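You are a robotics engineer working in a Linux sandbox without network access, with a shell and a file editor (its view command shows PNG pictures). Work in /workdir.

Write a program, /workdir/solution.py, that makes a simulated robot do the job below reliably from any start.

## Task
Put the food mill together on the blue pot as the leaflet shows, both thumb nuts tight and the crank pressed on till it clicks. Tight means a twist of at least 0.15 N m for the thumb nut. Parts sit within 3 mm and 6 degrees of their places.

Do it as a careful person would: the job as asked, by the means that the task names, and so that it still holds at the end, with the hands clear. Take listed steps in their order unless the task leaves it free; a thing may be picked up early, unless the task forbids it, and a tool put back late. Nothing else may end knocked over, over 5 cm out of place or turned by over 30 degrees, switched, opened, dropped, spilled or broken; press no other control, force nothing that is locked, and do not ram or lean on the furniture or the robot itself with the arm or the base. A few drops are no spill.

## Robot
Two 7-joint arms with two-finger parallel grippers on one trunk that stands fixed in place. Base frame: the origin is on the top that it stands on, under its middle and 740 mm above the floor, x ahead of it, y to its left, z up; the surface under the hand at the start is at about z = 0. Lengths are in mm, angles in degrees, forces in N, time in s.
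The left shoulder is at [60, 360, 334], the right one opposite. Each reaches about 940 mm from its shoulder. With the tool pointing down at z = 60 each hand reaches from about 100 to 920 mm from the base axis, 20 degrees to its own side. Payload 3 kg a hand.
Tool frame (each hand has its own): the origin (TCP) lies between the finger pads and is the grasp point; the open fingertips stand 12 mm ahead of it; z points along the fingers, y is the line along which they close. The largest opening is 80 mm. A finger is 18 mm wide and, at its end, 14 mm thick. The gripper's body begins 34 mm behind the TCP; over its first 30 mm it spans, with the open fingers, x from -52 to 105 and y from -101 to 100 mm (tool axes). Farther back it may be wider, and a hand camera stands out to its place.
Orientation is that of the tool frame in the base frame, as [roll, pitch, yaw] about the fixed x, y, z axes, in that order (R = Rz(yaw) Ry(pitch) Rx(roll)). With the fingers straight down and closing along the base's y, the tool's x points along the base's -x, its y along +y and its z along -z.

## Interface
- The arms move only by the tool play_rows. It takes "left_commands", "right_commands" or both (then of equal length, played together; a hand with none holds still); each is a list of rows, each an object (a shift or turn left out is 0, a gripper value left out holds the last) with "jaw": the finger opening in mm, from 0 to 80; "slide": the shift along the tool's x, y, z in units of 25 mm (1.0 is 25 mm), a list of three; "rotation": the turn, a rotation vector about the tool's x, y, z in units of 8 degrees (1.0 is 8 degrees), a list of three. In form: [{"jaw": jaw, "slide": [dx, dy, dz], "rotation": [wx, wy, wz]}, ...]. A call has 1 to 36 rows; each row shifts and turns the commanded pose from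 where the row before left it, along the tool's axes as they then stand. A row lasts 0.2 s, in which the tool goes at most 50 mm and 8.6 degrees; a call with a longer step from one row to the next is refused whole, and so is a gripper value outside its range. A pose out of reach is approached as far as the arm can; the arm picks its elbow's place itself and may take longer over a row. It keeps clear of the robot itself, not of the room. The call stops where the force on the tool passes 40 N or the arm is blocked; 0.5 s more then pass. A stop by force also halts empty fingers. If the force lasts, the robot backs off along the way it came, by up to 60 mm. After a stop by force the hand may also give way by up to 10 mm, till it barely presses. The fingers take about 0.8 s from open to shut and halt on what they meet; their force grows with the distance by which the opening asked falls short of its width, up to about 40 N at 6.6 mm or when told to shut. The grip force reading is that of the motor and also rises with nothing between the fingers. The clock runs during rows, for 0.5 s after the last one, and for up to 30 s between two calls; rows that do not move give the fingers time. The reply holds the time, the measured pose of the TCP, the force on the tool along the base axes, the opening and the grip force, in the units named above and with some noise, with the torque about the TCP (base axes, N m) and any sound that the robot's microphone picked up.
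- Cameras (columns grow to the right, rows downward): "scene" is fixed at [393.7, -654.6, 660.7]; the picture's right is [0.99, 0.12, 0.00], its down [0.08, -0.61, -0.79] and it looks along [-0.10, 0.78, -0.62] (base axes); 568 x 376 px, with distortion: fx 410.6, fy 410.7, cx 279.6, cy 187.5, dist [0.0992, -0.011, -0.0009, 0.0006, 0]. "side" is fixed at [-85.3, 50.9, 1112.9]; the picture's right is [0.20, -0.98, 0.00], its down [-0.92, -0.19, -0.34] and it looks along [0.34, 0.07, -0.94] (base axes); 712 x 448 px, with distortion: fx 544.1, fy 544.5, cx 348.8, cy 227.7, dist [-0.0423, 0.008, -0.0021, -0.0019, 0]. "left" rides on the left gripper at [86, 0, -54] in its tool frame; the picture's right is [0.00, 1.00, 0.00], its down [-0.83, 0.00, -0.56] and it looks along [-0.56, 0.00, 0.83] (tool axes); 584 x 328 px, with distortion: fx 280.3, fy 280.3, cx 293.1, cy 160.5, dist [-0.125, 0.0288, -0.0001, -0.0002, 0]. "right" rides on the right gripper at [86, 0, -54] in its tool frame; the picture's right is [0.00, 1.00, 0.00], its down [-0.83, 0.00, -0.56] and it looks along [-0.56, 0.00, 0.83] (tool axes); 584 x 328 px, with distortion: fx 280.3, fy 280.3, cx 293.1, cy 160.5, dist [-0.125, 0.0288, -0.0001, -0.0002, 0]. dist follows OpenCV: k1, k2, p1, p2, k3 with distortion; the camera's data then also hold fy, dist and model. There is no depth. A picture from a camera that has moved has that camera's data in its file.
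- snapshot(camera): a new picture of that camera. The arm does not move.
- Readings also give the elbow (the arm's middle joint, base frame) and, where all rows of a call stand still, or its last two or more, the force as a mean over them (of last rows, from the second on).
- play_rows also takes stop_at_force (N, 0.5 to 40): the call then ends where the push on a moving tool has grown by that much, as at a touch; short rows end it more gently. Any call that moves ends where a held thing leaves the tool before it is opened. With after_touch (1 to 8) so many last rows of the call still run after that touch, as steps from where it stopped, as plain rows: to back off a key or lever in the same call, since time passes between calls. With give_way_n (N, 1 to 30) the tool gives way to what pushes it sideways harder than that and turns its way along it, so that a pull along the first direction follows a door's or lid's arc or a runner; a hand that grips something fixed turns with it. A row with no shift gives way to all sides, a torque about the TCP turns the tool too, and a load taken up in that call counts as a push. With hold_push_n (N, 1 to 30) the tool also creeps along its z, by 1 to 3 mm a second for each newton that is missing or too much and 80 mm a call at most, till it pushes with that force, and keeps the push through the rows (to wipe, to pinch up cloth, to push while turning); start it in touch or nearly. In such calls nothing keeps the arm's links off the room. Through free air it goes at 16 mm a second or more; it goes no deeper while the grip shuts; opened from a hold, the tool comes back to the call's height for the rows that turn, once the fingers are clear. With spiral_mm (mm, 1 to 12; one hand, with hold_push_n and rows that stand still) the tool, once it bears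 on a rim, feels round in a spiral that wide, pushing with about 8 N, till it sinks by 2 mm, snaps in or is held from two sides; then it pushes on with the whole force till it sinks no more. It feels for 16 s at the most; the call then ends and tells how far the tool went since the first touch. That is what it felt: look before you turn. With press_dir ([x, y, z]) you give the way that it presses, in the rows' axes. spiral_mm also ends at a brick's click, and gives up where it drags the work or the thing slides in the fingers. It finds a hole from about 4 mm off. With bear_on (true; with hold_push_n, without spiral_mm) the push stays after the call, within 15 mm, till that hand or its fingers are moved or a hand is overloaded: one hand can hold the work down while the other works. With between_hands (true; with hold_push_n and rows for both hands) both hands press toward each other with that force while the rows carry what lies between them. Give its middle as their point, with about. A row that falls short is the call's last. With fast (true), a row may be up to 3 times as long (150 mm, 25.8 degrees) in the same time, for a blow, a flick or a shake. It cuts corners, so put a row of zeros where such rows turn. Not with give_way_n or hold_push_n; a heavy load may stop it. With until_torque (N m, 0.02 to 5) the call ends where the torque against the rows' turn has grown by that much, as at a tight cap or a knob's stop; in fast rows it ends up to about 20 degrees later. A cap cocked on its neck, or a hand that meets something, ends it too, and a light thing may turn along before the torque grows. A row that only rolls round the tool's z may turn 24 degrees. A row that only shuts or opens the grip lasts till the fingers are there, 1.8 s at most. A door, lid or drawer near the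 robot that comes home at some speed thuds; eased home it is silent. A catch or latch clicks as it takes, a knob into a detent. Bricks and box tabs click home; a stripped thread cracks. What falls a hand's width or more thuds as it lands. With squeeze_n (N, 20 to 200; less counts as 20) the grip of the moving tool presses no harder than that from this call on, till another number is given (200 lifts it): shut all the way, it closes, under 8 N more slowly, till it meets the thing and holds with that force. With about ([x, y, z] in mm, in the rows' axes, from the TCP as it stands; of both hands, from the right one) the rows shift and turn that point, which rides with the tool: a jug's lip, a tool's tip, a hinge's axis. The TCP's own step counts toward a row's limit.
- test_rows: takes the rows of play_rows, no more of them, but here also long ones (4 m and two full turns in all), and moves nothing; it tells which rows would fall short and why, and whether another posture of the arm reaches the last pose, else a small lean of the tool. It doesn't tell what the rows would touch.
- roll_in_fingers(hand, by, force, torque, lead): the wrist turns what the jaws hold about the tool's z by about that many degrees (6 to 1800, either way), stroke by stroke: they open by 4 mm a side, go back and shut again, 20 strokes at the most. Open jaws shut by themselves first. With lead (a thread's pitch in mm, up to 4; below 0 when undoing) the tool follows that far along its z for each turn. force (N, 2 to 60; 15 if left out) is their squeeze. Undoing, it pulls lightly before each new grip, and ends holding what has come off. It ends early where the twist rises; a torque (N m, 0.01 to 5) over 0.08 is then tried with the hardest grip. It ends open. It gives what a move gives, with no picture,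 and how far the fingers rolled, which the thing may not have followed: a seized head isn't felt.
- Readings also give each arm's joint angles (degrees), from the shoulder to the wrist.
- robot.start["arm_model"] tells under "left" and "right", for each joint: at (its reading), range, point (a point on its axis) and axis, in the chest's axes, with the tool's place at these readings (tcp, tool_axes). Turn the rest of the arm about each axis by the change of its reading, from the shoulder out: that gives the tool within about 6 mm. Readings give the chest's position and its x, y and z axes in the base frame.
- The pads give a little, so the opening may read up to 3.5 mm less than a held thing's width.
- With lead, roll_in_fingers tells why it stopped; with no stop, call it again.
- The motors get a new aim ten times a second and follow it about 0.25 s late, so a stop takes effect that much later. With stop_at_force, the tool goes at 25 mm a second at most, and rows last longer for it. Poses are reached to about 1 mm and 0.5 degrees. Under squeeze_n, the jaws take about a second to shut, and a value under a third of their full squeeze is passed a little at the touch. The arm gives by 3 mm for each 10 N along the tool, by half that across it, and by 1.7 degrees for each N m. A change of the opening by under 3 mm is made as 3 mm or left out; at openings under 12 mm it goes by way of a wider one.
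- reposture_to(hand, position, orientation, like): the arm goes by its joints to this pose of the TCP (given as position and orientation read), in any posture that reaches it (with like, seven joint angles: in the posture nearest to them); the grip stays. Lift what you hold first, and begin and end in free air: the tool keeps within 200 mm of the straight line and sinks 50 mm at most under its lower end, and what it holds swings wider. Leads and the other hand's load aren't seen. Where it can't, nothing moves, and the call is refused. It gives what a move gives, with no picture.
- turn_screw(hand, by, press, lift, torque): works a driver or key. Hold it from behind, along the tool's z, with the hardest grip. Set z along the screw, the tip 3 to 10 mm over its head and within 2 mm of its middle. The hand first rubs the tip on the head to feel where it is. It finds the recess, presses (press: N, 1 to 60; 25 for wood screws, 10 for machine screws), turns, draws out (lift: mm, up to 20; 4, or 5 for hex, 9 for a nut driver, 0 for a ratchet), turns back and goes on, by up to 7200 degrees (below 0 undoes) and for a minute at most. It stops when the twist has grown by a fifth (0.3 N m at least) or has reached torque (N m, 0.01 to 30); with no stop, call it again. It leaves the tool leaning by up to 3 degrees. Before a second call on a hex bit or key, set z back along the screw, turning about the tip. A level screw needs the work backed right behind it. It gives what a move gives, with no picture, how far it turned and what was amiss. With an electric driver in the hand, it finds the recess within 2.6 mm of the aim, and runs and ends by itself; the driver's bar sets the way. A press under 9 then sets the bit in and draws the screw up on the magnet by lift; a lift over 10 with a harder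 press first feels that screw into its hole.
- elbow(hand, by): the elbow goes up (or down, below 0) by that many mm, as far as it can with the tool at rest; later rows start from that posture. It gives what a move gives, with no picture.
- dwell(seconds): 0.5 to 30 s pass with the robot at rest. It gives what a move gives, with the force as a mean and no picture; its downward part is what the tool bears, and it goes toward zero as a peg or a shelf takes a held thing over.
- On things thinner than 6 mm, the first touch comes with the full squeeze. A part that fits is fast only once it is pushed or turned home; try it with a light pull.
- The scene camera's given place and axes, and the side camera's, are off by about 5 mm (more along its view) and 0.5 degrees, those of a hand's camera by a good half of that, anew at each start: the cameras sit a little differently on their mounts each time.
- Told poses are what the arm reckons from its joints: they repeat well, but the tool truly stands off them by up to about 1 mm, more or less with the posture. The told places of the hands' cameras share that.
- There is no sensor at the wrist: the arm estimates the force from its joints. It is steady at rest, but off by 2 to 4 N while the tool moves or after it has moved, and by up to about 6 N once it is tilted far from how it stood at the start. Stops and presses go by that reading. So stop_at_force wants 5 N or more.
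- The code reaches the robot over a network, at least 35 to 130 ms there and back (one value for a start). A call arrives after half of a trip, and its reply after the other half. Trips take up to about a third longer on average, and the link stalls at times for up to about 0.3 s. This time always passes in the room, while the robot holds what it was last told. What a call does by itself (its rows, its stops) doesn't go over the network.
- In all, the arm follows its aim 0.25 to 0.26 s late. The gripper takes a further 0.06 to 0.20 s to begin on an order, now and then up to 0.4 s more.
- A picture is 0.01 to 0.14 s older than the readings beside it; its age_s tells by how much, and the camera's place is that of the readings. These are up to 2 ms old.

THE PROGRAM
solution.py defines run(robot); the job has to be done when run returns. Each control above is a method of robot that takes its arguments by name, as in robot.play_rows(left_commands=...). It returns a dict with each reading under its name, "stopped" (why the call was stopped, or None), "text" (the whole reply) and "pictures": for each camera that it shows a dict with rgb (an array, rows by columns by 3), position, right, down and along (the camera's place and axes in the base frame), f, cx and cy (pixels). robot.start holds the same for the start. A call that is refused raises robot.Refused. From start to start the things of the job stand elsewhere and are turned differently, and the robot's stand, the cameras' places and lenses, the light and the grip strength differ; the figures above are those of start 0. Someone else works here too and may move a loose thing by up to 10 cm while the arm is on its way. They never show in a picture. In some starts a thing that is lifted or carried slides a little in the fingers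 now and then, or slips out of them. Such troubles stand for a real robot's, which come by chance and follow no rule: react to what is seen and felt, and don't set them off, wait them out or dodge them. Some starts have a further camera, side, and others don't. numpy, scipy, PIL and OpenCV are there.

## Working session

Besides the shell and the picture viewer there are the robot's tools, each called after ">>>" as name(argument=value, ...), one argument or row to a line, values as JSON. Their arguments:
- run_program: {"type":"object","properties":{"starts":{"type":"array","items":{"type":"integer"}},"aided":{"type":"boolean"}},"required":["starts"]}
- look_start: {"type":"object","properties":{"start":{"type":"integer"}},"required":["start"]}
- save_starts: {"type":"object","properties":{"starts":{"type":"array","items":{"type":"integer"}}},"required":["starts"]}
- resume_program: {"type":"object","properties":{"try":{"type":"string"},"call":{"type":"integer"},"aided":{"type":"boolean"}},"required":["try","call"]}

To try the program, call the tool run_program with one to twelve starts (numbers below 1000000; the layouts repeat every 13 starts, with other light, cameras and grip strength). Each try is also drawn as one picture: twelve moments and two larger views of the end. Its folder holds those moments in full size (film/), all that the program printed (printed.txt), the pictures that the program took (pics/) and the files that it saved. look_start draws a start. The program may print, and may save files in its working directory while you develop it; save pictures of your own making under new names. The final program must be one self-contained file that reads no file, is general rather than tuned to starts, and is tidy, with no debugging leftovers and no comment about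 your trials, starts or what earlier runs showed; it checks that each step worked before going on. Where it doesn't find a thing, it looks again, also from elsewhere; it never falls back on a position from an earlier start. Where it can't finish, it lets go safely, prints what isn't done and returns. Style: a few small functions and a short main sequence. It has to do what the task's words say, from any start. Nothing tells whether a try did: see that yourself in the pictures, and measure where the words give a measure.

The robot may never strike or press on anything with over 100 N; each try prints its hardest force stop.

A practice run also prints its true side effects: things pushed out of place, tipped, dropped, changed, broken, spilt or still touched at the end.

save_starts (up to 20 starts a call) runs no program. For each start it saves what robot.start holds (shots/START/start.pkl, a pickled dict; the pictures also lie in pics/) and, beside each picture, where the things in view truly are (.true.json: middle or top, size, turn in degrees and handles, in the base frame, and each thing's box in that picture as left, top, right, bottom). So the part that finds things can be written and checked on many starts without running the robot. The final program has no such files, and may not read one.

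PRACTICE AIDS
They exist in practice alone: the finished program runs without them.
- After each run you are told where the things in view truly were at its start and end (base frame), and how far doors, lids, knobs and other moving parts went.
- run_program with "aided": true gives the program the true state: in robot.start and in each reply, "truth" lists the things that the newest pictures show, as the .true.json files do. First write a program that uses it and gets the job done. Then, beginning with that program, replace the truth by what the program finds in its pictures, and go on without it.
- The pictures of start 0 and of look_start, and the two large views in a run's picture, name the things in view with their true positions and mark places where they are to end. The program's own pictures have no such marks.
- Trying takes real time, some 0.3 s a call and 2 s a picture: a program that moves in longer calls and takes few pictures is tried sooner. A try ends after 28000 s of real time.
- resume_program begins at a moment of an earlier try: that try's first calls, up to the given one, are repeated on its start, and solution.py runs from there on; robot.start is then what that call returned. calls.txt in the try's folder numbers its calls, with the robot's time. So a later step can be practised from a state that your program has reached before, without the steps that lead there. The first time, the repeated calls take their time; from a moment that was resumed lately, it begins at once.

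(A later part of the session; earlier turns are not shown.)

```bash
cd /workdir && cat src/g_plan.py
```

```text
# ---------------------------------------------------------------- planning

Plan = namedtuple("Plan", "cost arm grip goal")
HOVER, STEEPEST = 195, 64


def crowding(obstacles, centres, radii, margin):
    """How near groups of balls come to the obstacles; infinite within the margin of any."""
    room = obstacles.query(centres, distance_upper_bound=np.max(radii) + 40)[0] - radii
    hit = (room < margin) | (centres[..., 2] - radii < min(margin, 2))
    return np.where(hit.any(-1), np.inf, np.sqrt((ramp(room, 40, 0) ** 3).sum(-1)))


def effort(arm, tools, joints, body, obstacles, margin):
    """How awkward each tool pose is, with `body` as the balls that ride with the tool."""
    cost, links = arm.posture(joints, tools)
    fine = np.isfinite(cost)
    cost[fine] = (8 * cost[fine] + crowding(obstacles, links[fine], 56, 5)
                  + crowding(obstacles, apply(tools[fine], body[:, :3]), body[:, 3], margin))
    return cost + tilt(tools @ DOWN) / 10 - 2 * tools[:, 2, 0]


def ease(arm, stages, opening, obstacles):
    """The cost of coming from overhead through stages of tool poses, a column for each choice."""
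    starts, joints = arm.overhead(stages[0])
    for tools in arm.sweep(starts, stages[0], 8):
        joints = arm.solve(joints, tools)
    costs, body = np.zeros(len(joints)), arm.hand_balls(opening)
    for tools in stages:
        joints, fine = arm.solve(arm.solve(joints, tools), tools), np.isfinite(costs)
        if fine.any():
            costs[fine] += effort(arm, tools[fine], joints[fine], body, obstacles, 2)
    return costs / len(stages)


def route(arm, end, obstacles, most_strain=10):
    """Three legs (up, across, down) that bring the tool and its load to a pose."""
    body, options = arm.hand_balls(arm.opening), []
    if arm.load:
        points = apply(arm.load.local, thinned(arm.load.shape.points, 10))
        body = np.vstack([body, np.c_[points, np.full(len(points), 4)]])
    for up, down in itertools.product((0, 50, 110, 180, 270), repeat=2):
        a, b = raised(arm.pose, up), raised(end, down)
        if max(a[2, 3] * (up > 0), b[2, 3] * (down > 0)) < 500:
            across = arm.sweep(a, b)
            tightness = crowding(obstacles, apply(across, body[:, :3]), body[:, 3], 8)
            legs = [line(arm.pose, a, 30)] * (up > 0) + [across] + [line(b, end, 30)] * (down > 0)
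            options.append(((up + down) / 30 + tightness.sum(), legs))
    for cost, legs in sorted(options, key=lambda option: option[0]):
        tools, joints = np.concatenate(legs), [arm.joints[None]]
        for tool in tools:
            joints.append(arm.solve(joints[-1], tool[None]))
        joints = np.vstack(joints[1:])
        cost += effort(arm, tools, joints, body, obstacles, 1).sum()
        if np.isfinite(cost) and arm.posture(joints, tools)[0].max() < most_strain:
            return legs
    return None


def grip_poses(part, pose):
    """All ways to hold a part that lies so, as tool poses in its frame, and their costs."""
    tools, costs = [], []
    for point, sides in part.grips:
        poses = pose @ frame(*point, *np.meshgrid(sides, np.arange(-180, 180, 7.5))) @ DOWN
        poses = poses[(abs(poses[..., 2, 1]) < 0.2) & (poses[..., 2, 2] < -0.45)]
        lowest = poses[:, 2, 3] - abs(poses[:, 2, :3]) @ (9, part.width / 2 + 26, 12)
        short = np.maximum(2.5 - lowest, 0) / -poses[:, 2, 2]
        tools.append(inverse(pose) @ backed(poses, short)[short < 10])
        costs.append(short[short < 10] / 3 + len(costs) / 2)
    return np.concatenate(tools), np.concatenate(costs)


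def grips_for(scene, arm, part):
    """The grips by which an arm can take a part, and their costs."""
    if isinstance(part.carrier, Arm):
        return inverse(part.local)[None], np.array([0 if part.carrier is arm else np.inf])
    grips, costs = grip_poses(part, part.pose)
    stages = backed(part.pose @ grips, [[90], [50], [20], [0]])
    return grips, costs + ease(arm, stages, part.width + 24, scene.obstacles())


def plan(scene, part, goals, goal_costs, heights, steepest):
    """The best arm, grip and goal to take a part and lower it through heights over the goal."""
    best, obstacles = Plan(np.inf, None, None, None), scene.obstacles(part)
    for arm in scene.arms:
        grips, costs = grips_for(scene, arm, part)
        tools, costs = goals @ grips[:, None], costs[:, None] + goal_costs
        costs += scene.chance.random(costs.shape) * (scene.surveys - 1)
        costs[tilt(tools @ DOWN) > steepest] = np.inf
        order = np.argsort(costs, axis=None)[:4500]
        for first in range(0, len(order), 300):
            grip, goal = np.unravel_index(order[first:first + 300], costs.shape)
            if costs[grip[0], goal[0]] + 1 >= best.cost:
                break
            stages = raised(tools[grip, goal], np.array(heights)[:, None])
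            sums = costs[grip, goal] + ease(arm, stages, part.width + 16, obstacles)
            if sums.min() < best.cost:
                best = Plan(sums.min(), arm, grips[grip[sums.argmin()]], goal[sums.argmin()])
    return best if best.arm else None


def free_spots(scene, part):
    """Clear places on the table that suit both arms, and their costs."""
    radius = np.linalg.norm(part.shape.points, axis=1).max()
    inner = ndimage.distance_transform_edt(scene.table) * CELL > radius + 40
    spots = CORNER + CELL * 15 * np.argwhere(inner[::15, ::15])
    room = cKDTree(scene.obstacles(part).data[:, :2]).query(spots)[0] - radius
    costs = 6 * ramp(room, 130, 30) + np.linalg.norm(spots - part.pose[:2, 3], axis=1) / 200
    for arm in scene.arms:
        costs += 10 * ramp(abs(np.linalg.norm(spots - arm.foot[:2], axis=1) - 540), 80, 280) ** 2
    best = [i for i in np.argsort(costs) if room[i] > 30][:20]
    return frame(*spots[best].T), costs[best]


def righting_costs(scene, part, poses):
    """For each pose of a lying part, the cost of taking it up so that it can be stood upright."""
    grips = grip_poses(part, poses[0])[0]
    grips = grips[(tilt(grips @ DOWN) < STEEPEST) & (grips[:, 2, 0] > 0)]
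    if not len(grips):
        return np.full(len(poses), np.inf)
    stages = backed((poses[:, None] @ grips).reshape(-1, 4, 4), [[90], [0]])
    costs = [ease(arm, stages, part.width + 24, scene.obstacles(part)) for arm in scene.arms]
    return np.reshape(costs, (2, len(poses), -1)).min((0, 2))


def plan_shift(scene, part):
    """A plan to set a part down on a free spot, upright if that can be done, and that pose."""
    spots, spot_costs = free_spots(scene, part)
    turns, lifts = frame(yaw=np.arange(0, 360, 45)), np.array([[0], [3], [8], [14]])
    for rest in part.shape.rests:
        poses = (spots[:, None] @ turns @ rest).reshape(-1, 4, 4)
        costs = np.repeat(spot_costs, len(turns)) + lifts / 2
        if tilt(rest) > 1:
            costs += np.minimum(righting_costs(scene, part, poses), 40)
        goals = raised(poses, lifts).reshape(-1, 4, 4)
        found = plan(scene, part, goals, costs.ravel(), (50, 0), STEEPEST)
        if found:
            return found, goals[found.goal]
    raise Setback(f"no arm can move the {part.name}")


def plan_seating(scene, part):
    seat, places = part.seat, part.places()
    heights = np.linspace(HOVER - places[0, 2, 3], seat.drop, 4)
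    return plan(scene, part, places, np.zeros(len(places)), heights, 47)


def plan_stroke(scene, point, opening, longest):
    """The best arm and run of tool poses that point down at a place and turn clockwise."""
    runs = []
    for arm in scene.arms:
        spins = bearing(point - arm.foot) - 45 * arm.side + np.arange(172, -180, -8)
        tools = frame(*point, spins) @ DOWN
        gains = 20 - ease(arm, raised(tools, [[50], [0]]), opening, scene.obstacles())
        runs += [(gains[first:last].sum(), arm, tools[first:last])
                 for first, last in itertools.combinations(range(len(tools) + 1), 2)
                 if last - first <= longest]
    gain, arm, tools = max(runs, key=lambda run: run[0])
    if gain < 0:
        raise Setback("no arm can work there")
    return arm, tools
```

```bash
cd /workdir && cat src/h_job.py dev/z_debug.py dev/build.py dev/fake.py
```

```text
# ---------------------------------------------------------------- handling

NUDGES = [(0, 0), (0, 0), *((r * np.cos(a), r * np.sin(a)) for r in (1.2, 2.4)
                            for a in np.radians([0, 180, 60, 240, 120, 300]))]


def rise(scene, arm):
    """Bring an arm up over everything on the table."""
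    above, known = arm.overhead(arm.pose)[0], scene.leaflet.pose is not None
    if gap(arm.pose, above)[0] > 10:
        for leg in known and route(arm, above, scene.obstacles(arm.load)) or arm.climb():
            arm.follow(leg)


def park(scene):
    for arm in scene.arms:
        if gap(arm.pose, arm.home)[0] > 10:
            rise(scene, arm)
            arm.swing(arm.home)


def travel(scene, arm, goal):
    """Go to a pose: with a load by a low way if there is an easy one, else from overhead."""
    obstacles = scene.obstacles(arm.load)
    legs = arm.load and route(arm, goal, obstacles, 0.3)
    if not legs:
        rise(scene, arm)
        arm.swing(arm.overhead(goal)[0])
        legs = route(arm, goal, obstacles)
    if not legs:
        raise Setback(f"there is no free way for the {arm.name} hand")
    for leg in legs:
        arm.follow(leg)


def approach(scene, arm, part, grip):
    """Bring the open hand near a part, looking at it on the way; returns the views."""
    arm.jaws(part.width + 24)
    travel(scene, arm, backed(part.pose @ grip, 90))
    views = [arm.look()]
    scene.track(part, views, ON_TABLE)
    arm.settle(backed(part.pose @ grip, 35))
    views.append(arm.look())
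    scene.track(part, views[1:], ON_TABLE)
    scene.track(part, views, ON_TABLE)
    return views


def grasp(arm, part, grip):
    tool = part.pose @ grip
    arm.feel(tool, 3)
    if gap(arm.pose, tool)[0] > 3 and arm.feel(tool):
        raise Setback(f"the fingers met something beside the {part.name}")
    error = (inverse(arm.pose) @ tool)[:3, 3] * (1, 0, 1)
    arm.jaws(0)
    if abs(arm.opening - part.width) > 4:
        raise Setback(f"the fingers missed the {part.name}")
    arm.load = part
    part.put(arm.pose @ frame(*error) @ inverse(grip), arm)


def take(scene, arm, part, grip):
    approach(scene, arm, part, grip)
    grasp(arm, part, grip)
    arm.move(backed(arm.pose, 45), 10)


def let_go(arm, carrier=None):
    part = arm.load
    part.put(part.pose, carrier)
    arm.jaws(part.width + 16)
    arm.move(raised(arm.pose, 45), 10)


def shift(scene, part):
    """Set a part down on a free spot, from where it's easier to take."""
    (_, arm, grip, _), goal = plan_shift(scene, part)
    if not arm.load:
        take(scene, arm, part, grip)
    travel(scene, arm, raised(goal, 50) @ inverse(part.local))
    scene.track_load(arm, arm.look())
    arm.move(raised(goal, 15) @ inverse(part.local), 10)
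    arm.feel(raised(goal, -1) @ inverse(part.local))
    let_go(arm)
    part.put(levelled(part.pose, part.shape.rests))
    park(scene)


def recover(scene):
    """Put down what the hands hold, take them away and look at the whole table."""
    for arm in scene.arms:
        if arm.load:
            shift(scene, arm.load)
        arm.jaws(arm.opening + 12)
    park(scene)
    for arm in scene.arms:
        arm.jaws(80)
    scene.survey()


# ---------------------------------------------------------------- the steps

def aim(part, turn, height):
    """Where a part should be, so high over its seat, to go onto its mate."""
    place, mate = part.places()[turn], part.seat.mate
    if mate:
        level = (place - mate.pose)[2, 3] + part.seat.mouth
        off = (mate.pose @ frame(z=level) - place)[:2, 3]
        place = frame(*off * (0.5 if part.shape is BAR else 1)) @ place
    return raised(place, height)


def sight(scene, arm, part, needed=False):
    """Look at a held part and at what it goes onto."""
    view, seat = arm.look(), part.seat
    scene.track_load(arm, view)
    scene.track(seat.base, [view], ON_POT if seat.base.seated else ON_TABLE, needed)
    if seat.mate:
        scene.track(seat.mate, [view], IN_BOWL, False)


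def insert(scene, arm, part, turn):
    """Lower a held part onto its seat, trying a little to the side where it catches."""
    seat, hover = part.seat, HOVER - part.places()[turn][2, 3]
    travel(scene, arm, aim(part, turn, hover) @ inverse(part.local))
    sight(scene, arm, part, needed=True)
    for nudge in NUDGES:
        arm.move(aim(part, turn, seat.mouth + 7) @ inverse(part.local), 10)
        sight(scene, arm, part)
        start, end = (frame(*nudge) @ aim(part, turn, height) @ inverse(part.local)
                      for height in (seat.mouth + 3, seat.drop - 1.5))
        arm.settle(start)
        arm.feel(end)
        if (arm.pose - end)[2, 3] < 1.5 + min(seat.mouth / 2, 7):
            sight(scene, arm, part)
            off = part.pose - aim(part, turn, seat.drop)
            if np.hypot(*off[:2, 3]) < 4 and off[2, 3] < min(seat.mouth / 2, 7) and tilt(part.pose) < 5:
                return
    raise Setback(f"the {part.name} won't go onto its seat")


def check_seat(scene, arm, part, turn):
    """Look whether a part that was let go sits where it should."""
    view, place = arm.look(), aim(part, turn, 0)
    part.put(place, part.seat.base)
    scene.track(part.seat.base, [view], ON_POT, False)
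    place = aim(part, turn, 0)
    pose, score = fit(part.shape, place, [view], scene.bodies(part), (1, 1, 1.5, 1, 1, 3))
    if score < 0.25 or gap(pose, place)[0] > 3.5 or tilt(pose) > 5:
        part.put(None)
        raise Setback(f"the {part.name} doesn't sit on its seat")
    part.put(frame(*pose[:2, 3], place[2, 3], bearing(pose[:3, 0])), part.seat.base)


def make_room(scene):
    """Move the parts that would be hard to get at with the bowl on the pot."""
    bowl = scene.bowl
    if any(thing.pose is None for thing in scene.things):
        raise Setback("not all things can be seen")
    for part in scene.things:
        if part.seat and part is not bowl and gap(part.pose, scene.pot.pose)[0] < 220:
            lying = bowl.pose
            bowl.put(bowl.places()[0])
            cost = min(grips_for(scene, arm, part)[1].min() for arm in scene.arms)
            bowl.put(lying)
            if cost > 7:
                shift(scene, part)


def mount(scene, part):
    """Put a part onto its seat, first moving or turning it where no arm can do that at once."""
    if part.pose is None or part.seat.base.pose is None:
        raise Setback(f"the {part.name} or its place can't be seen")
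    for dearest in (9, 15, np.inf, np.inf):
        found = plan_seating(scene, part)
        if found and found.cost < dearest:
            _, arm, grip, turn = found
            take(scene, arm, part, grip)
            insert(scene, arm, part, turn)
            let_go(arm)
            return check_seat(scene, arm, part, turn)
        shift(scene, part)
    raise Setback(f"no arm can bring the {part.name} to its seat")


def is_tight(arm):
    """Whether the twist on a held nut stays high over three small turns."""
    readings = []
    while len(readings) < 3 and np.mean([arm.torque, *readings]) > 0.15:
        arm.play([{"rotation": [0, 0, 1 / 8]}] * 2)
        readings.append(arm.torque)
    return len(readings) == 3 and np.mean(readings) > 0.25


def turn_nut(arm, degrees):
    """Turn a held nut clockwise, following its thread; returns whether it came tight."""
    row = {"slide": [0, 0, 4 / 360 / 25], "rotation": [0, 0, 4 / 8]}
    end, rows = arm.polar(arm.pose)[3] - degrees, 2
    while rows > 0:
        arm.play([row] * rows, until_torque=0.22)
        if is_tight(arm):
            return True
        rows = min(10, int((arm.polar(arm.pose)[3] - end) / 4))
    return False


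def tighten(scene, nut):
    def point():
        return nut.places()[0][:3, 3] + (0, 0, 9)

    arm, stroke = plan_stroke(scene, point(), 40, 28)
    arm.jaws(40)
    travel(scene, arm, raised(stroke[0], 50))
    for count in range(3200 // (8 * len(stroke))):
        if count % 3 == 0:
            scene.track(scene.bowl, [arm.look()], ON_POT)
            stroke[:, :3, 3] = point()
        arm.feel(stroke[0], 4)
        arm.jaws(0)
        if abs(arm.opening - nut.width) > 4:
            raise Setback("the fingers missed the thumb nut")
        tight = turn_nut(arm, 8 * (len(stroke) - 1))
        arm.jaws(40)
        if tight:
            nut.put(raised(nut.pose, -6), scene.bowl)
            return arm.move(raised(arm.pose, 50), 10)
        arm.follow(stroke[::-1])
    raise Setback("the thumb nut doesn't come tight")


def centre_bowl(scene):
    """Slide the bowl back to the middle of the pot if the tightening has walked it off."""
    bowl = scene.bowl
    found = plan(scene, bowl, bowl.pose[None], np.zeros(1), (45, 0), 35)
    for _ in range(3 if found else 0):
        views = approach(scene, found.arm, bowl, found.grip)
        seen = bowl.pose
        scene.track(scene.pot, views, ON_POT)
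        bowl.put(seen, scene.pot)
        place = min(bowl.places(), key=lambda place: gap(place, seen)[1])
        if np.hypot(*(place - seen)[:2, 3]) < 1.2 and gap(place, seen)[1] < 2.5:
            break
        grasp(found.arm, bowl, found.grip)
        slid = frame(*place[:2, 3], seen[2, 3], bearing(place[:3, 0]) - bearing(seen[:3, 0]))
        found.arm.feel(slid @ frame(*-seen[:3, 3]) @ found.arm.pose, 1)
        let_go(found.arm, scene.pot)


def press_crank(scene):
    """Press on the crank's hub with the shut fingers, harder each time, till it clicks."""
    def point():
        return scene.crank.pose[:3, 3] + (0, 0, 19.3 + 12 + 8)

    arm, (tool,) = plan_stroke(scene, point(), 0, 1)
    if any(arm.clicked for arm in scene.arms):
        return
    travel(scene, arm, raised(tool, 50))
    scene.track(scene.bowl, [arm.look()], ON_POT)
    arm.jaws(0)
    tool[:3, 3] = point()
    for force in (15, 25, 35, 40):
        arm.settle(tool)
        arm.feel(raised(tool, -30), 1.5, force)
        arm.move(raised(tool, 10), 10)
        if arm.clicked:
            return
    raise Setback("the crank doesn't click")


def attempt(scene, step, *arguments):
    """Do a step, starting afresh after each setback; returns whether it was done."""
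    for tries in range(8):
        try:
            if tries or not scene.surveys:
                recover(scene)
            park(scene)
            step(scene, *arguments)
            return True
        except (Setback, scene.arms[0].robot.Refused) as setback:
            print("Setback:", setback)
    return False


def run(robot):
    scene = Scene(robot)
    steps = [("make room round the pot", make_room)]
    steps += [(f"put on the {part.name}", mount, part)
             for part in (scene.bowl, scene.disc, scene.paddle, scene.spacer, scene.bar)]
    for nut in scene.nuts:
        steps += [("put on a thumb nut", mount, nut), ("tighten it", tighten, nut)]
    steps += [("centre the bowl", centre_bowl), ("put on the crank", mount, scene.crank),
              ("press it home", press_crank)]
    while steps and attempt(scene, *steps[0][1:]):
        steps.pop(0)
    attempt(scene, park)
    print("Not done: " + ", ".join(step[0] for step in steps) if steps else "The mill is together.")
# ---- development only
import pickle, time
LOG=[]; TRUTH={}
np.set_printoptions(precision=1,suppress=True,linewidth=200)
SHAPES={id(v):k for k,v in list(globals().items()) if isinstance(v,Shape)}
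class Spy:
    def __init__(s,robot): s.r=robot; s.start=robot.start; s.Refused=robot.Refused; s.n=0; s.t=0; s.truth=[]; s.last=robot.start
    def __getattr__(s,k):
        def call(**a):
            s.n+=1; r=getattr(s.r,k)(**a); s.t=r.get('t',s.t)
            if 'left_position' in r: s.last=r
            if r.get('truth'): s.truth=r['truth']
            if r.get('stopped') and 'until_torque' not in a: say('  stop:',k,str(r['stopped'])[:90])
            if r.get('heard'): say('  heard',r['heard'])
            return r
        return call
LOGF=open('log.txt','w'); _print=print
def say(*a): _print(f'[{SPY.n} {SPY.t:.0f}s]',*a,file=LOGF,flush=True)
def print(*a): say(*a); _print(SPY.n,*[str(x)[:110] for x in a])
def desc(arm,T): p=arm.polar(T); return f'(r{p[1]:.0f} z{p[2]:.0f} s{p[3]:.0f} l{p[4]:.0f})'
_View=View
class View(_View):
    def __init__(s,picture,pose,in_front=()):
        _View.__init__(s,picture,pose,in_front); s.k=len(PICS)
        PICS.append(dict(pic={k:(cv2.imencode('.png',v)[1] if k=='rgb' and v.dtype==np.uint8 else v) for k,v in picture.items()},pose=pose,front=[(SHAPES[id(a)],b) for a,b in in_front],call=SPY.n,truth=SPY.truth))
PICS=[]
_fit=fit; QUIET=[0]
def fit(shape,pose,views,others,spread,pivot=None):
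    p,sc=_fit(shape,pose,views,others,spread,pivot)
    if not QUIET[0]:
        LOG.append(dict(shape=SHAPES[id(shape)],prior=pose,pose=p,score=sc,views=[v.k for v in views],others=[(SHAPES[id(a)],b) for a,b in others],spread=spread,pivot=pivot,call=SPY.n))
        d=untwist(p@inverse(pose))[3:]
        say(f'    fit#{len(LOG)-1} {SHAPES[id(shape)]}{"*" if pivot is not None else ""} {sc:.2f} d',(p-pose)[:3,3],d,'at',p[:3,3],f'tilt {tilt(p):.1f}')
    return p,sc
_search=search
def search(shape,*a):
    QUIET[0]=1; p=_search(shape,*a); QUIET[0]=0
    say('  search',SHAPES[id(shape)],None if p is None else f'{p[:3,3]} yaw {bearing(p[:3,0]):.0f} tilt {tilt(p):.0f}'); return p
_plan=plan
def plan(scene,part,goals,*a):
    p=_plan(scene,part,goals,*a)
    say('plan',part.name,'seat' if len(goals)<20 else 'shift',None if p is None else f'{p.cost:.1f} {p.arm.name} {desc(p.arm,part.pose@p.grip)} -> {desc(p.arm,goals[p.goal]@p.grip)}'); return p
_feel=Arm.feel
def feel(s,goal,step=2,force=6):
    r=_feel(s,goal,step,force); say('  feel',r,'left',(goal-s.pose)[:3,3],'F',SPY.last[s.name+'_contact_force']); return r
Arm.feel=feel
_jaws=Arm.jaws
def jaws(s,o):
    _jaws(s,o)
    if o==0: say('  shut',s.opening)
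Arm.jaws=jaws
_is_tight=is_tight
def is_tight(arm):
    t=arm.torque; n=SPY.n; r=_is_tight(arm)
    if SPY.n>n: say('  tight?',t,arm.torque,SPY.n-n,r)
    return r
_attempt=attempt
def attempt(scene,step,*a):
    say('STEP',step.__name__,*[x.name for x in a]); return _attempt(scene,step,*a)
_run=run
def run(robot):
    global SPY
    SPY=Spy(robot); t0=time.time()
    try: _run(SPY)
    finally:
        print('END real',round(time.time()-t0),'cpu',round(time.process_time()))
        pickle.dump(dict(fits=LOG,pics=PICS),open('log.pkl','wb'))
_follow=Arm.follow
def follow(s,poses):
    j0=s.joints; p0=s.pose
    try: _follow(s,poses)
    except Setback as e:
        if 'fell short' in str(e):
            say('  SHORT from',p0[:3,3],j0,'to',poses[-1][:3,3],'n',len(poses),'at',s.pose[:3,3],s.joints,gap(s.pose,poses[-1]))
            print(SPY.last['text'][-400:]); print(SPY.test_rows(**{s.name+'_commands':s.rows(line(s.pose,poses[-1],20)[:36])})['text'])
        raise
Arm.follow=follow
_recover=recover; RECOVERS=[0]; MAXREC=4
class Quit(Exception): pass
def recover(scene):
    RECOVERS[0]+=1
    if RECOVERS[0]>MAXREC: raise Quit()
    _recover(scene)
_run2=run
def run(robot):
    try: _run2(robot)
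    except Quit: print('QUIT (debug limit)')
import glob,sys
parts=sorted(glob.glob('/workdir/src/[a-y]_*.py'))
text=''.join(open(f).read() for f in parts)
for extra in sys.argv[1:]: text+='\n\n'+open(extra).read()
open('/workdir/solution.py','w').write(text); print(len(text.splitlines()),'lines')
exec(open('/workdir/dev/bundle.py').read())
import json
NAMES={'leaflet':'leaflet','pot':'enamel pot','bowl':'mill bowl','sieve disc':'sieve disc','paddle':'mill paddle','spacer':'spacer sleeve','cross bar':'cross bar','thumb nut':'thumb nut','crank':'mill crank'}
class Fake:
    Refused=KeyError
    def __init__(s,start): s.start=start
def fake_scene(n):
    """kinematic stand-in with perfect sight"""
    d=survey_data(100+(n-9)%13) if (n-9)%13<12 else None
    if d is None:
        st=pickle.load(open(f'shots/{n}/start.pkl','rb')); th={}
        for f in glob.glob(f'/workdir/shots/{n}/pics/*.true.json'):
            for t in json.load(open(f))['things']: th[(t['name'],tuple(t['centre']))]=t
        truth=list(th.values())
    else: st,truth=d['start'],d['truth']
    sc=Scene(Fake(st)); left=list(truth)
    for t in sc.things:
        k=next(x for x in left if x['name']==NAMES[t.name]); left.remove(k); t.put(truth_pose(k))
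    sc.bar_rest.put(raised(sc.bar.pose,-14)); sc.surveys=1
    L=sc.leaflet.pose
    try: sc.table=pickle.load(open('v/tables.pkl','rb'))[n]
    except Exception: sc.table=np.zeros(CELLS,bool); sc.table[55:260,90:410]=True
    return sc
def _follow(self,poses,**k):
    for p in poses:
        for q in line(self.pose,p,40,9):
            self.joints=self.solve(self.solve(self.joints[None],q[None]),q[None])[0]
        self.pose=p
    if not np.isfinite(self.posture(self.joints[None],self.pose[None])[0][0]): print('    !! short',self.name,self.pose[:3,3],self.joints)
Arm.follow=_follow
def _swing(s,goal):
    if s.load and VERB: print('    (overhead carry)',s.load.name)
    T,j=s.overhead(goal[None])
    for i in range(3): j=s.solve(j,T)
    s.joints=j[0]; s.pose=T[0]
Arm.swing=_swing
def why(arm,starts,joints,stages,opening,obs):
    for tools in arm.sweep(starts,stages[0],8): joints=arm.solve(joints,tools)
    out=[[] for _ in joints]
    for tools in stages:
        joints=arm.solve(arm.solve(joints,tools),tools); c,links=arm.posture(joints,tools); B=arm.hand_balls(opening)
        rl=(obs.query(links)[0]-56).min(1); C=apply(tools,B[:,:3]); rh=obs.query(C)[0]-B[:,3]; rt=(C[...,2]-B[:,3]).min(1)
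        for k in range(len(joints)): out[k].append((c[k],rl[k],rh[k].min(),rt[k],rh[k].argmin()))
    return [f'{desc(arm,stages[-1][k])} strain {max(x[0] for x in o):.1f} links {min(x[1] for x in o):.0f} hand {min(x[2] for x in o):.0f} at {B[min(o,key=lambda x:x[2])[4]].round()} table {min(x[3] for x in o):.0f} j {joints[k].round()}' for k,o in enumerate(out)],np.array([min(min(x[1],x[2],x[3]) for x in o) for o in out])
Arm.feel=lambda s,g,step=2,force=6:(s.follow([g]),False)[1]
def _jaws(s,o):
    if o>0: s.load=None
    s.opening=min(o,80) if o>0 else getattr(s,'expect',0)
Arm.jaws=_jaws; Arm.look=lambda s:None
Scene.track=lambda *a,**k:None; Scene.track_load=lambda *a:None
_grasp=grasp
def grasp(arm,part,grip): arm.expect=part.width; _grasp(arm,part,grip)
def check_seat(scene,arm,part,turn): part.put(aim(part,turn,0),part.seat.base)
def desc(arm,T): p=arm.polar(T); return f'(r{p[1]:.0f} z{p[2]:.0f} s{p[3]:.0f} l{p[4]:.0f})'
_plan=plan
def plan(scene,part,goals,*a):
    t=time.time(); p=_plan(scene,part,goals,*a)
    if VERB and (p is None or p.cost>6 or len(goals)>20): print('   ',part.name,'seat' if len(goals)<20 else 'shift',f'{time.time()-t:.1f}s',None if p is None else f'{p.cost:.1f} {p.arm.name} {desc(p.arm,part.pose@p.grip)} -> {desc(p.arm,goals[p.goal]@p.grip)}')
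    return p
VERB=True
def play_job(sc):
    for arm in sc.arms:
        for leg in arm.climb(): arm.follow(leg)
    park(sc)
    try: make_room(sc)
    except Setback as e: print('    SETBACK',e)
    for part in (sc.bowl,sc.disc,sc.paddle,sc.spacer,sc.bar,*sc.nuts,sc.crank):
        try:
            park(sc)
            if part is sc.crank:
                f=plan(sc,sc.bowl,sc.bowl.pose[None],np.zeros(1),(45,0),35); approach(sc,f.arm,sc.bowl,f.grip); park(sc)
            mount(sc,part)
            if part in sc.nuts:
                park(sc); arm,st=plan_stroke(sc,part.places()[0][:3,3]+(0,0,9),40,28); len(st)<28 and print('    stroke',arm.name,len(st)*8,desc(arm,st[0])); arm.jaws(40); travel(sc,arm,raised(st[0],50))
        except Setback as e:
            print('    SETBACK',e); part.put(part.places()[0],part.seat.base)
            for arm in sc.arms:
                arm.load=None
                for leg in arm.climb(): arm.follow(leg)
if __name__=='__main__':
    for n in map(int,sys.argv[1:]): print('layout',n); play_job(fake_scene(n))
```

```bash
cd /workdir && cat dev/t15.py dev/ed.py dev/lib.py; ls dev runs | head -100; cat dev/x1.py | head -60
```

```text
exec(open('/workdir/dev/lib.py').read())
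import re,collections
D=pickle.load(open('runs/033_start0/probe.pkl','rb'))
class F: start=D['start']
arms={n:Arm(F,n) for n in('left','right')}
S=[]; kinds=collections.Counter()
for e in D['out']:
    m=re.search(r'\(row (\d+): ([^;]*); short by ([\d.]+)',e['text'])
    kinds[m and m.group(2)]+=1
    S.append((e,int(m.group(1))-1 if m else 30,m and m.group(2),m and float(m.group(3))))
if __name__=='__main__':
    print(kinds); print([e['text'] for e,n,k,s in S if k is None and 'every' not in e['text']][:2])
    for name,arm in arms.items():
        other=arms['left' if name=='right' else 'right']
        t,piv,ax=other.chain(next(e for e,*_ in S if e['arm']==name)['other'][None]); piv,ax=piv[0],ax[0]; print(piv[1],ax[1],piv[3])
        def seg(P,a,b): u=np.clip((P-a)@(b-a)/((b-a)@(b-a)),0,1); return np.linalg.norm(P-a-u[...,None]*(b-a),axis=-1)
        for half in (40,60,80):
            ok,bad=[],[]
            for e,n,k,s in S:
                if e['arm']!=name: continue
                B=arm.hand_balls(80); _,links=arm.posture(e['j'],e['P']); C=np.concatenate([apply(e['P'],B[:,:3]),links],1); R=np.r_[B[:,3],np.full(8,56)]
                sh=(seg(C,piv[1]-ax[1]*half,piv[1]+ax[1]*half)-R).min(1); col=(seg(C,piv[1]*(1,1,0),piv[1])-R).min(1); up=(seg(C,piv[1],piv[3])-R).min(1); fo=(seg(C,piv[3],piv[4])-R).min(1)
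                d=np.c_[sh,col,up,fo]
                if n>0: ok.append(d[:n].min(0))
                if k and 'other arm' in k: bad.append(d[n])
            ok,bad=np.array(ok),np.array(bad); print(name,half,'ok min',np.percentile(ok,[0,5,10,20],axis=0).round().T.tolist())
            print('   bad',np.percentile(bad.min(1),[0,25,50,75,90,100]).round(),np.bincount(bad.argmin(1)), sorted(bad.round().astype(int).tolist(),key=min)[-5:])
def sub(f,a,b):
    f='/workdir/src/'+f if '/' not in f else f
    t=open(f).read(); assert t.count(a)==1,(f,t.count(a),a); open(f,'w').write(t.replace(a,b))
import glob,pickle,time,sys
for _f in sorted(glob.glob('/workdir/src/[a-y]_*.py')): exec(compile(open(_f).read(),_f,'exec'))
np.set_printoptions(precision=2,suppress=True,linewidth=200)
MOUNT0=frame(86,0,-54)@frame(pitch=-34.2)@frame(yaw=90)
def survey_data(s): return pickle.load(open(glob.glob(f'/workdir/runs/022_start{s}/s1.pkl')[0],'rb'))
def draw(view,bodies,others=(),scale=2,crop=True,edges=False,pad=25,size=None):
    pts=[]
    for sh,po in bodies:
        m,p,w=view.outline(sh,po,[b for b in list(bodies)+list(others) if b[1] is not po]); px,al=view.trace(po,m,p)
        ok=view.edges.query(edge_keys(px,al))[0]<1.5 if len(px) else np.zeros(0,bool); pts.append((px,al,ok))
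    P=np.vstack([p[0] for p in pts]); l,t,r,b=0,0,*CANVAS
    if crop and len(P): l,t=np.maximum(P.min(0)-pad,0).astype(int); r,b=np.minimum(P.max(0)+pad,CANVAS).astype(int)
    if size: scale=min(size[0]/(r-l),size[1]/(b-t))
    im=cv2.resize(view.rgb.clip(0,255).astype(np.uint8)[t:b,l:r,::-1],None,fx=scale,fy=scale,interpolation=cv2.INTER_CUBIC)
    f=lambda u:tuple(np.int32(((u-(l,t)+.5)*scale-.5)*16))
    if edges:
        for e in view.edges.data: cv2.circle(im,f(e[:2]),8,(255,255,0),-1,cv2.LINE_AA,4)
    for px,al,ok in pts:
        for u,a,k in zip(px,al,ok): cv2.line(im,f(u-a*.25),f(u+a*.25),(0,255,0) if k else (255,0,255),1,cv2.LINE_AA,4)
    return im
def sheet(ims,cols,out='/workdir/v/m.png'):
    h=max(i.shape[0] for i in ims); w=max(i.shape[1] for i in ims); M=np.zeros((h*((len(ims)+cols-1)//cols),w*cols,3),np.uint8)
    for k,i in enumerate(ims): M[k//cols*h:k//cols*h+i.shape[0],k%cols*w:k%cols*w+i.shape[1]]=i
    cv2.imwrite(out,M)
dev:
base.py
build.py
bundle.py
dump.py
e1.py
e10.py
e11.py
e12.py
e2.py
e3.py
e4.py
e5.py
e6.py
e7.py
e8.py
e9.py
ed.py
fake.py
h.py
handview.py
lib.py
meas.py
mont.py
mos.py
s1.py
showfit.py
t1.py
t10.py
t11.py
t12.py
t13.py
t14.py
t15.py
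t2.py
t3.py
t4.py
t5.py
t5b.py
t6.py
t7.py
t8.py
t9.py
x1.py
z_debug.py

runs:
002_start0
003_start1
005_start11
006_start1
007_start1
008_start1
009_start1
010_start1
011_start1
012_start1
013_start1
014_start1
015_start1
016_start1
017_start8
018_start1
019_start1
020_start1
021_start5
022_start100
022_start101
022_start102
022_start103
022_start104
022_start105
022_start106
022_start107
022_start108
022_start109
022_start110
022_start111
023_start1
024_start1
025_start1
026_start1
027_start1
028_start1
029_start0
029_start5
029_start6
030_start0
030_start5
030_start6
030_start9
031_start1
031_start5
031_start9
032_start1
032_start9
033_start0
def _run(robot):
    sc=Scene(robot); rng=np.random.default_rng(1); out=[]
    for arm in sc.arms:
        for leg in arm.climb(): arm.follow(leg)
        arm.swing(arm.home)
    for arm in sc.arms:
        other=sc.arms[arm is sc.arms[0]]
        for spin in (0,-80,-160,80):
            arm.swing(arm.station(-55,450,0,spin))
            for k in range(45):
                if k<33: x,y=rng.uniform(20,380),-arm.side*rng.uniform(100,480)
                elif k<39: x,y=rng.uniform(20,200),rng.uniform(-150,150)
                else: a=np.radians(rng.uniform(-80,0))*arm.side; x,y=arm.foot[:2]+rng.uniform(170,280)*np.array([np.cos(a),np.sin(a)])
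                yaw=bearing(np.array([x,y])-arm.foot[:2])+arm.side*(spin+rng.uniform(-40,40))
                T=frame(x,y,rng.uniform(20,300),yaw,rng.choice([0,0,15,-15,30,-30]))@DOWN
                P=arm.sweep(arm.pose,T,30); j=[arm.joints[None]]
                for p in P: j.append(arm.solve(arm.solve(j[-1],p[None]),p[None]))
                text=robot.test_rows(**{arm.name+'_commands':arm.rows(P)})['text']
                out.append(dict(arm=arm.name,P=P,j=np.vstack(j[1:]),text=text,other=other.joints))
        arm.swing(arm.home)
    pickle.dump(dict(out=out,start=robot.start),open('probe.pkl','wb'))
```

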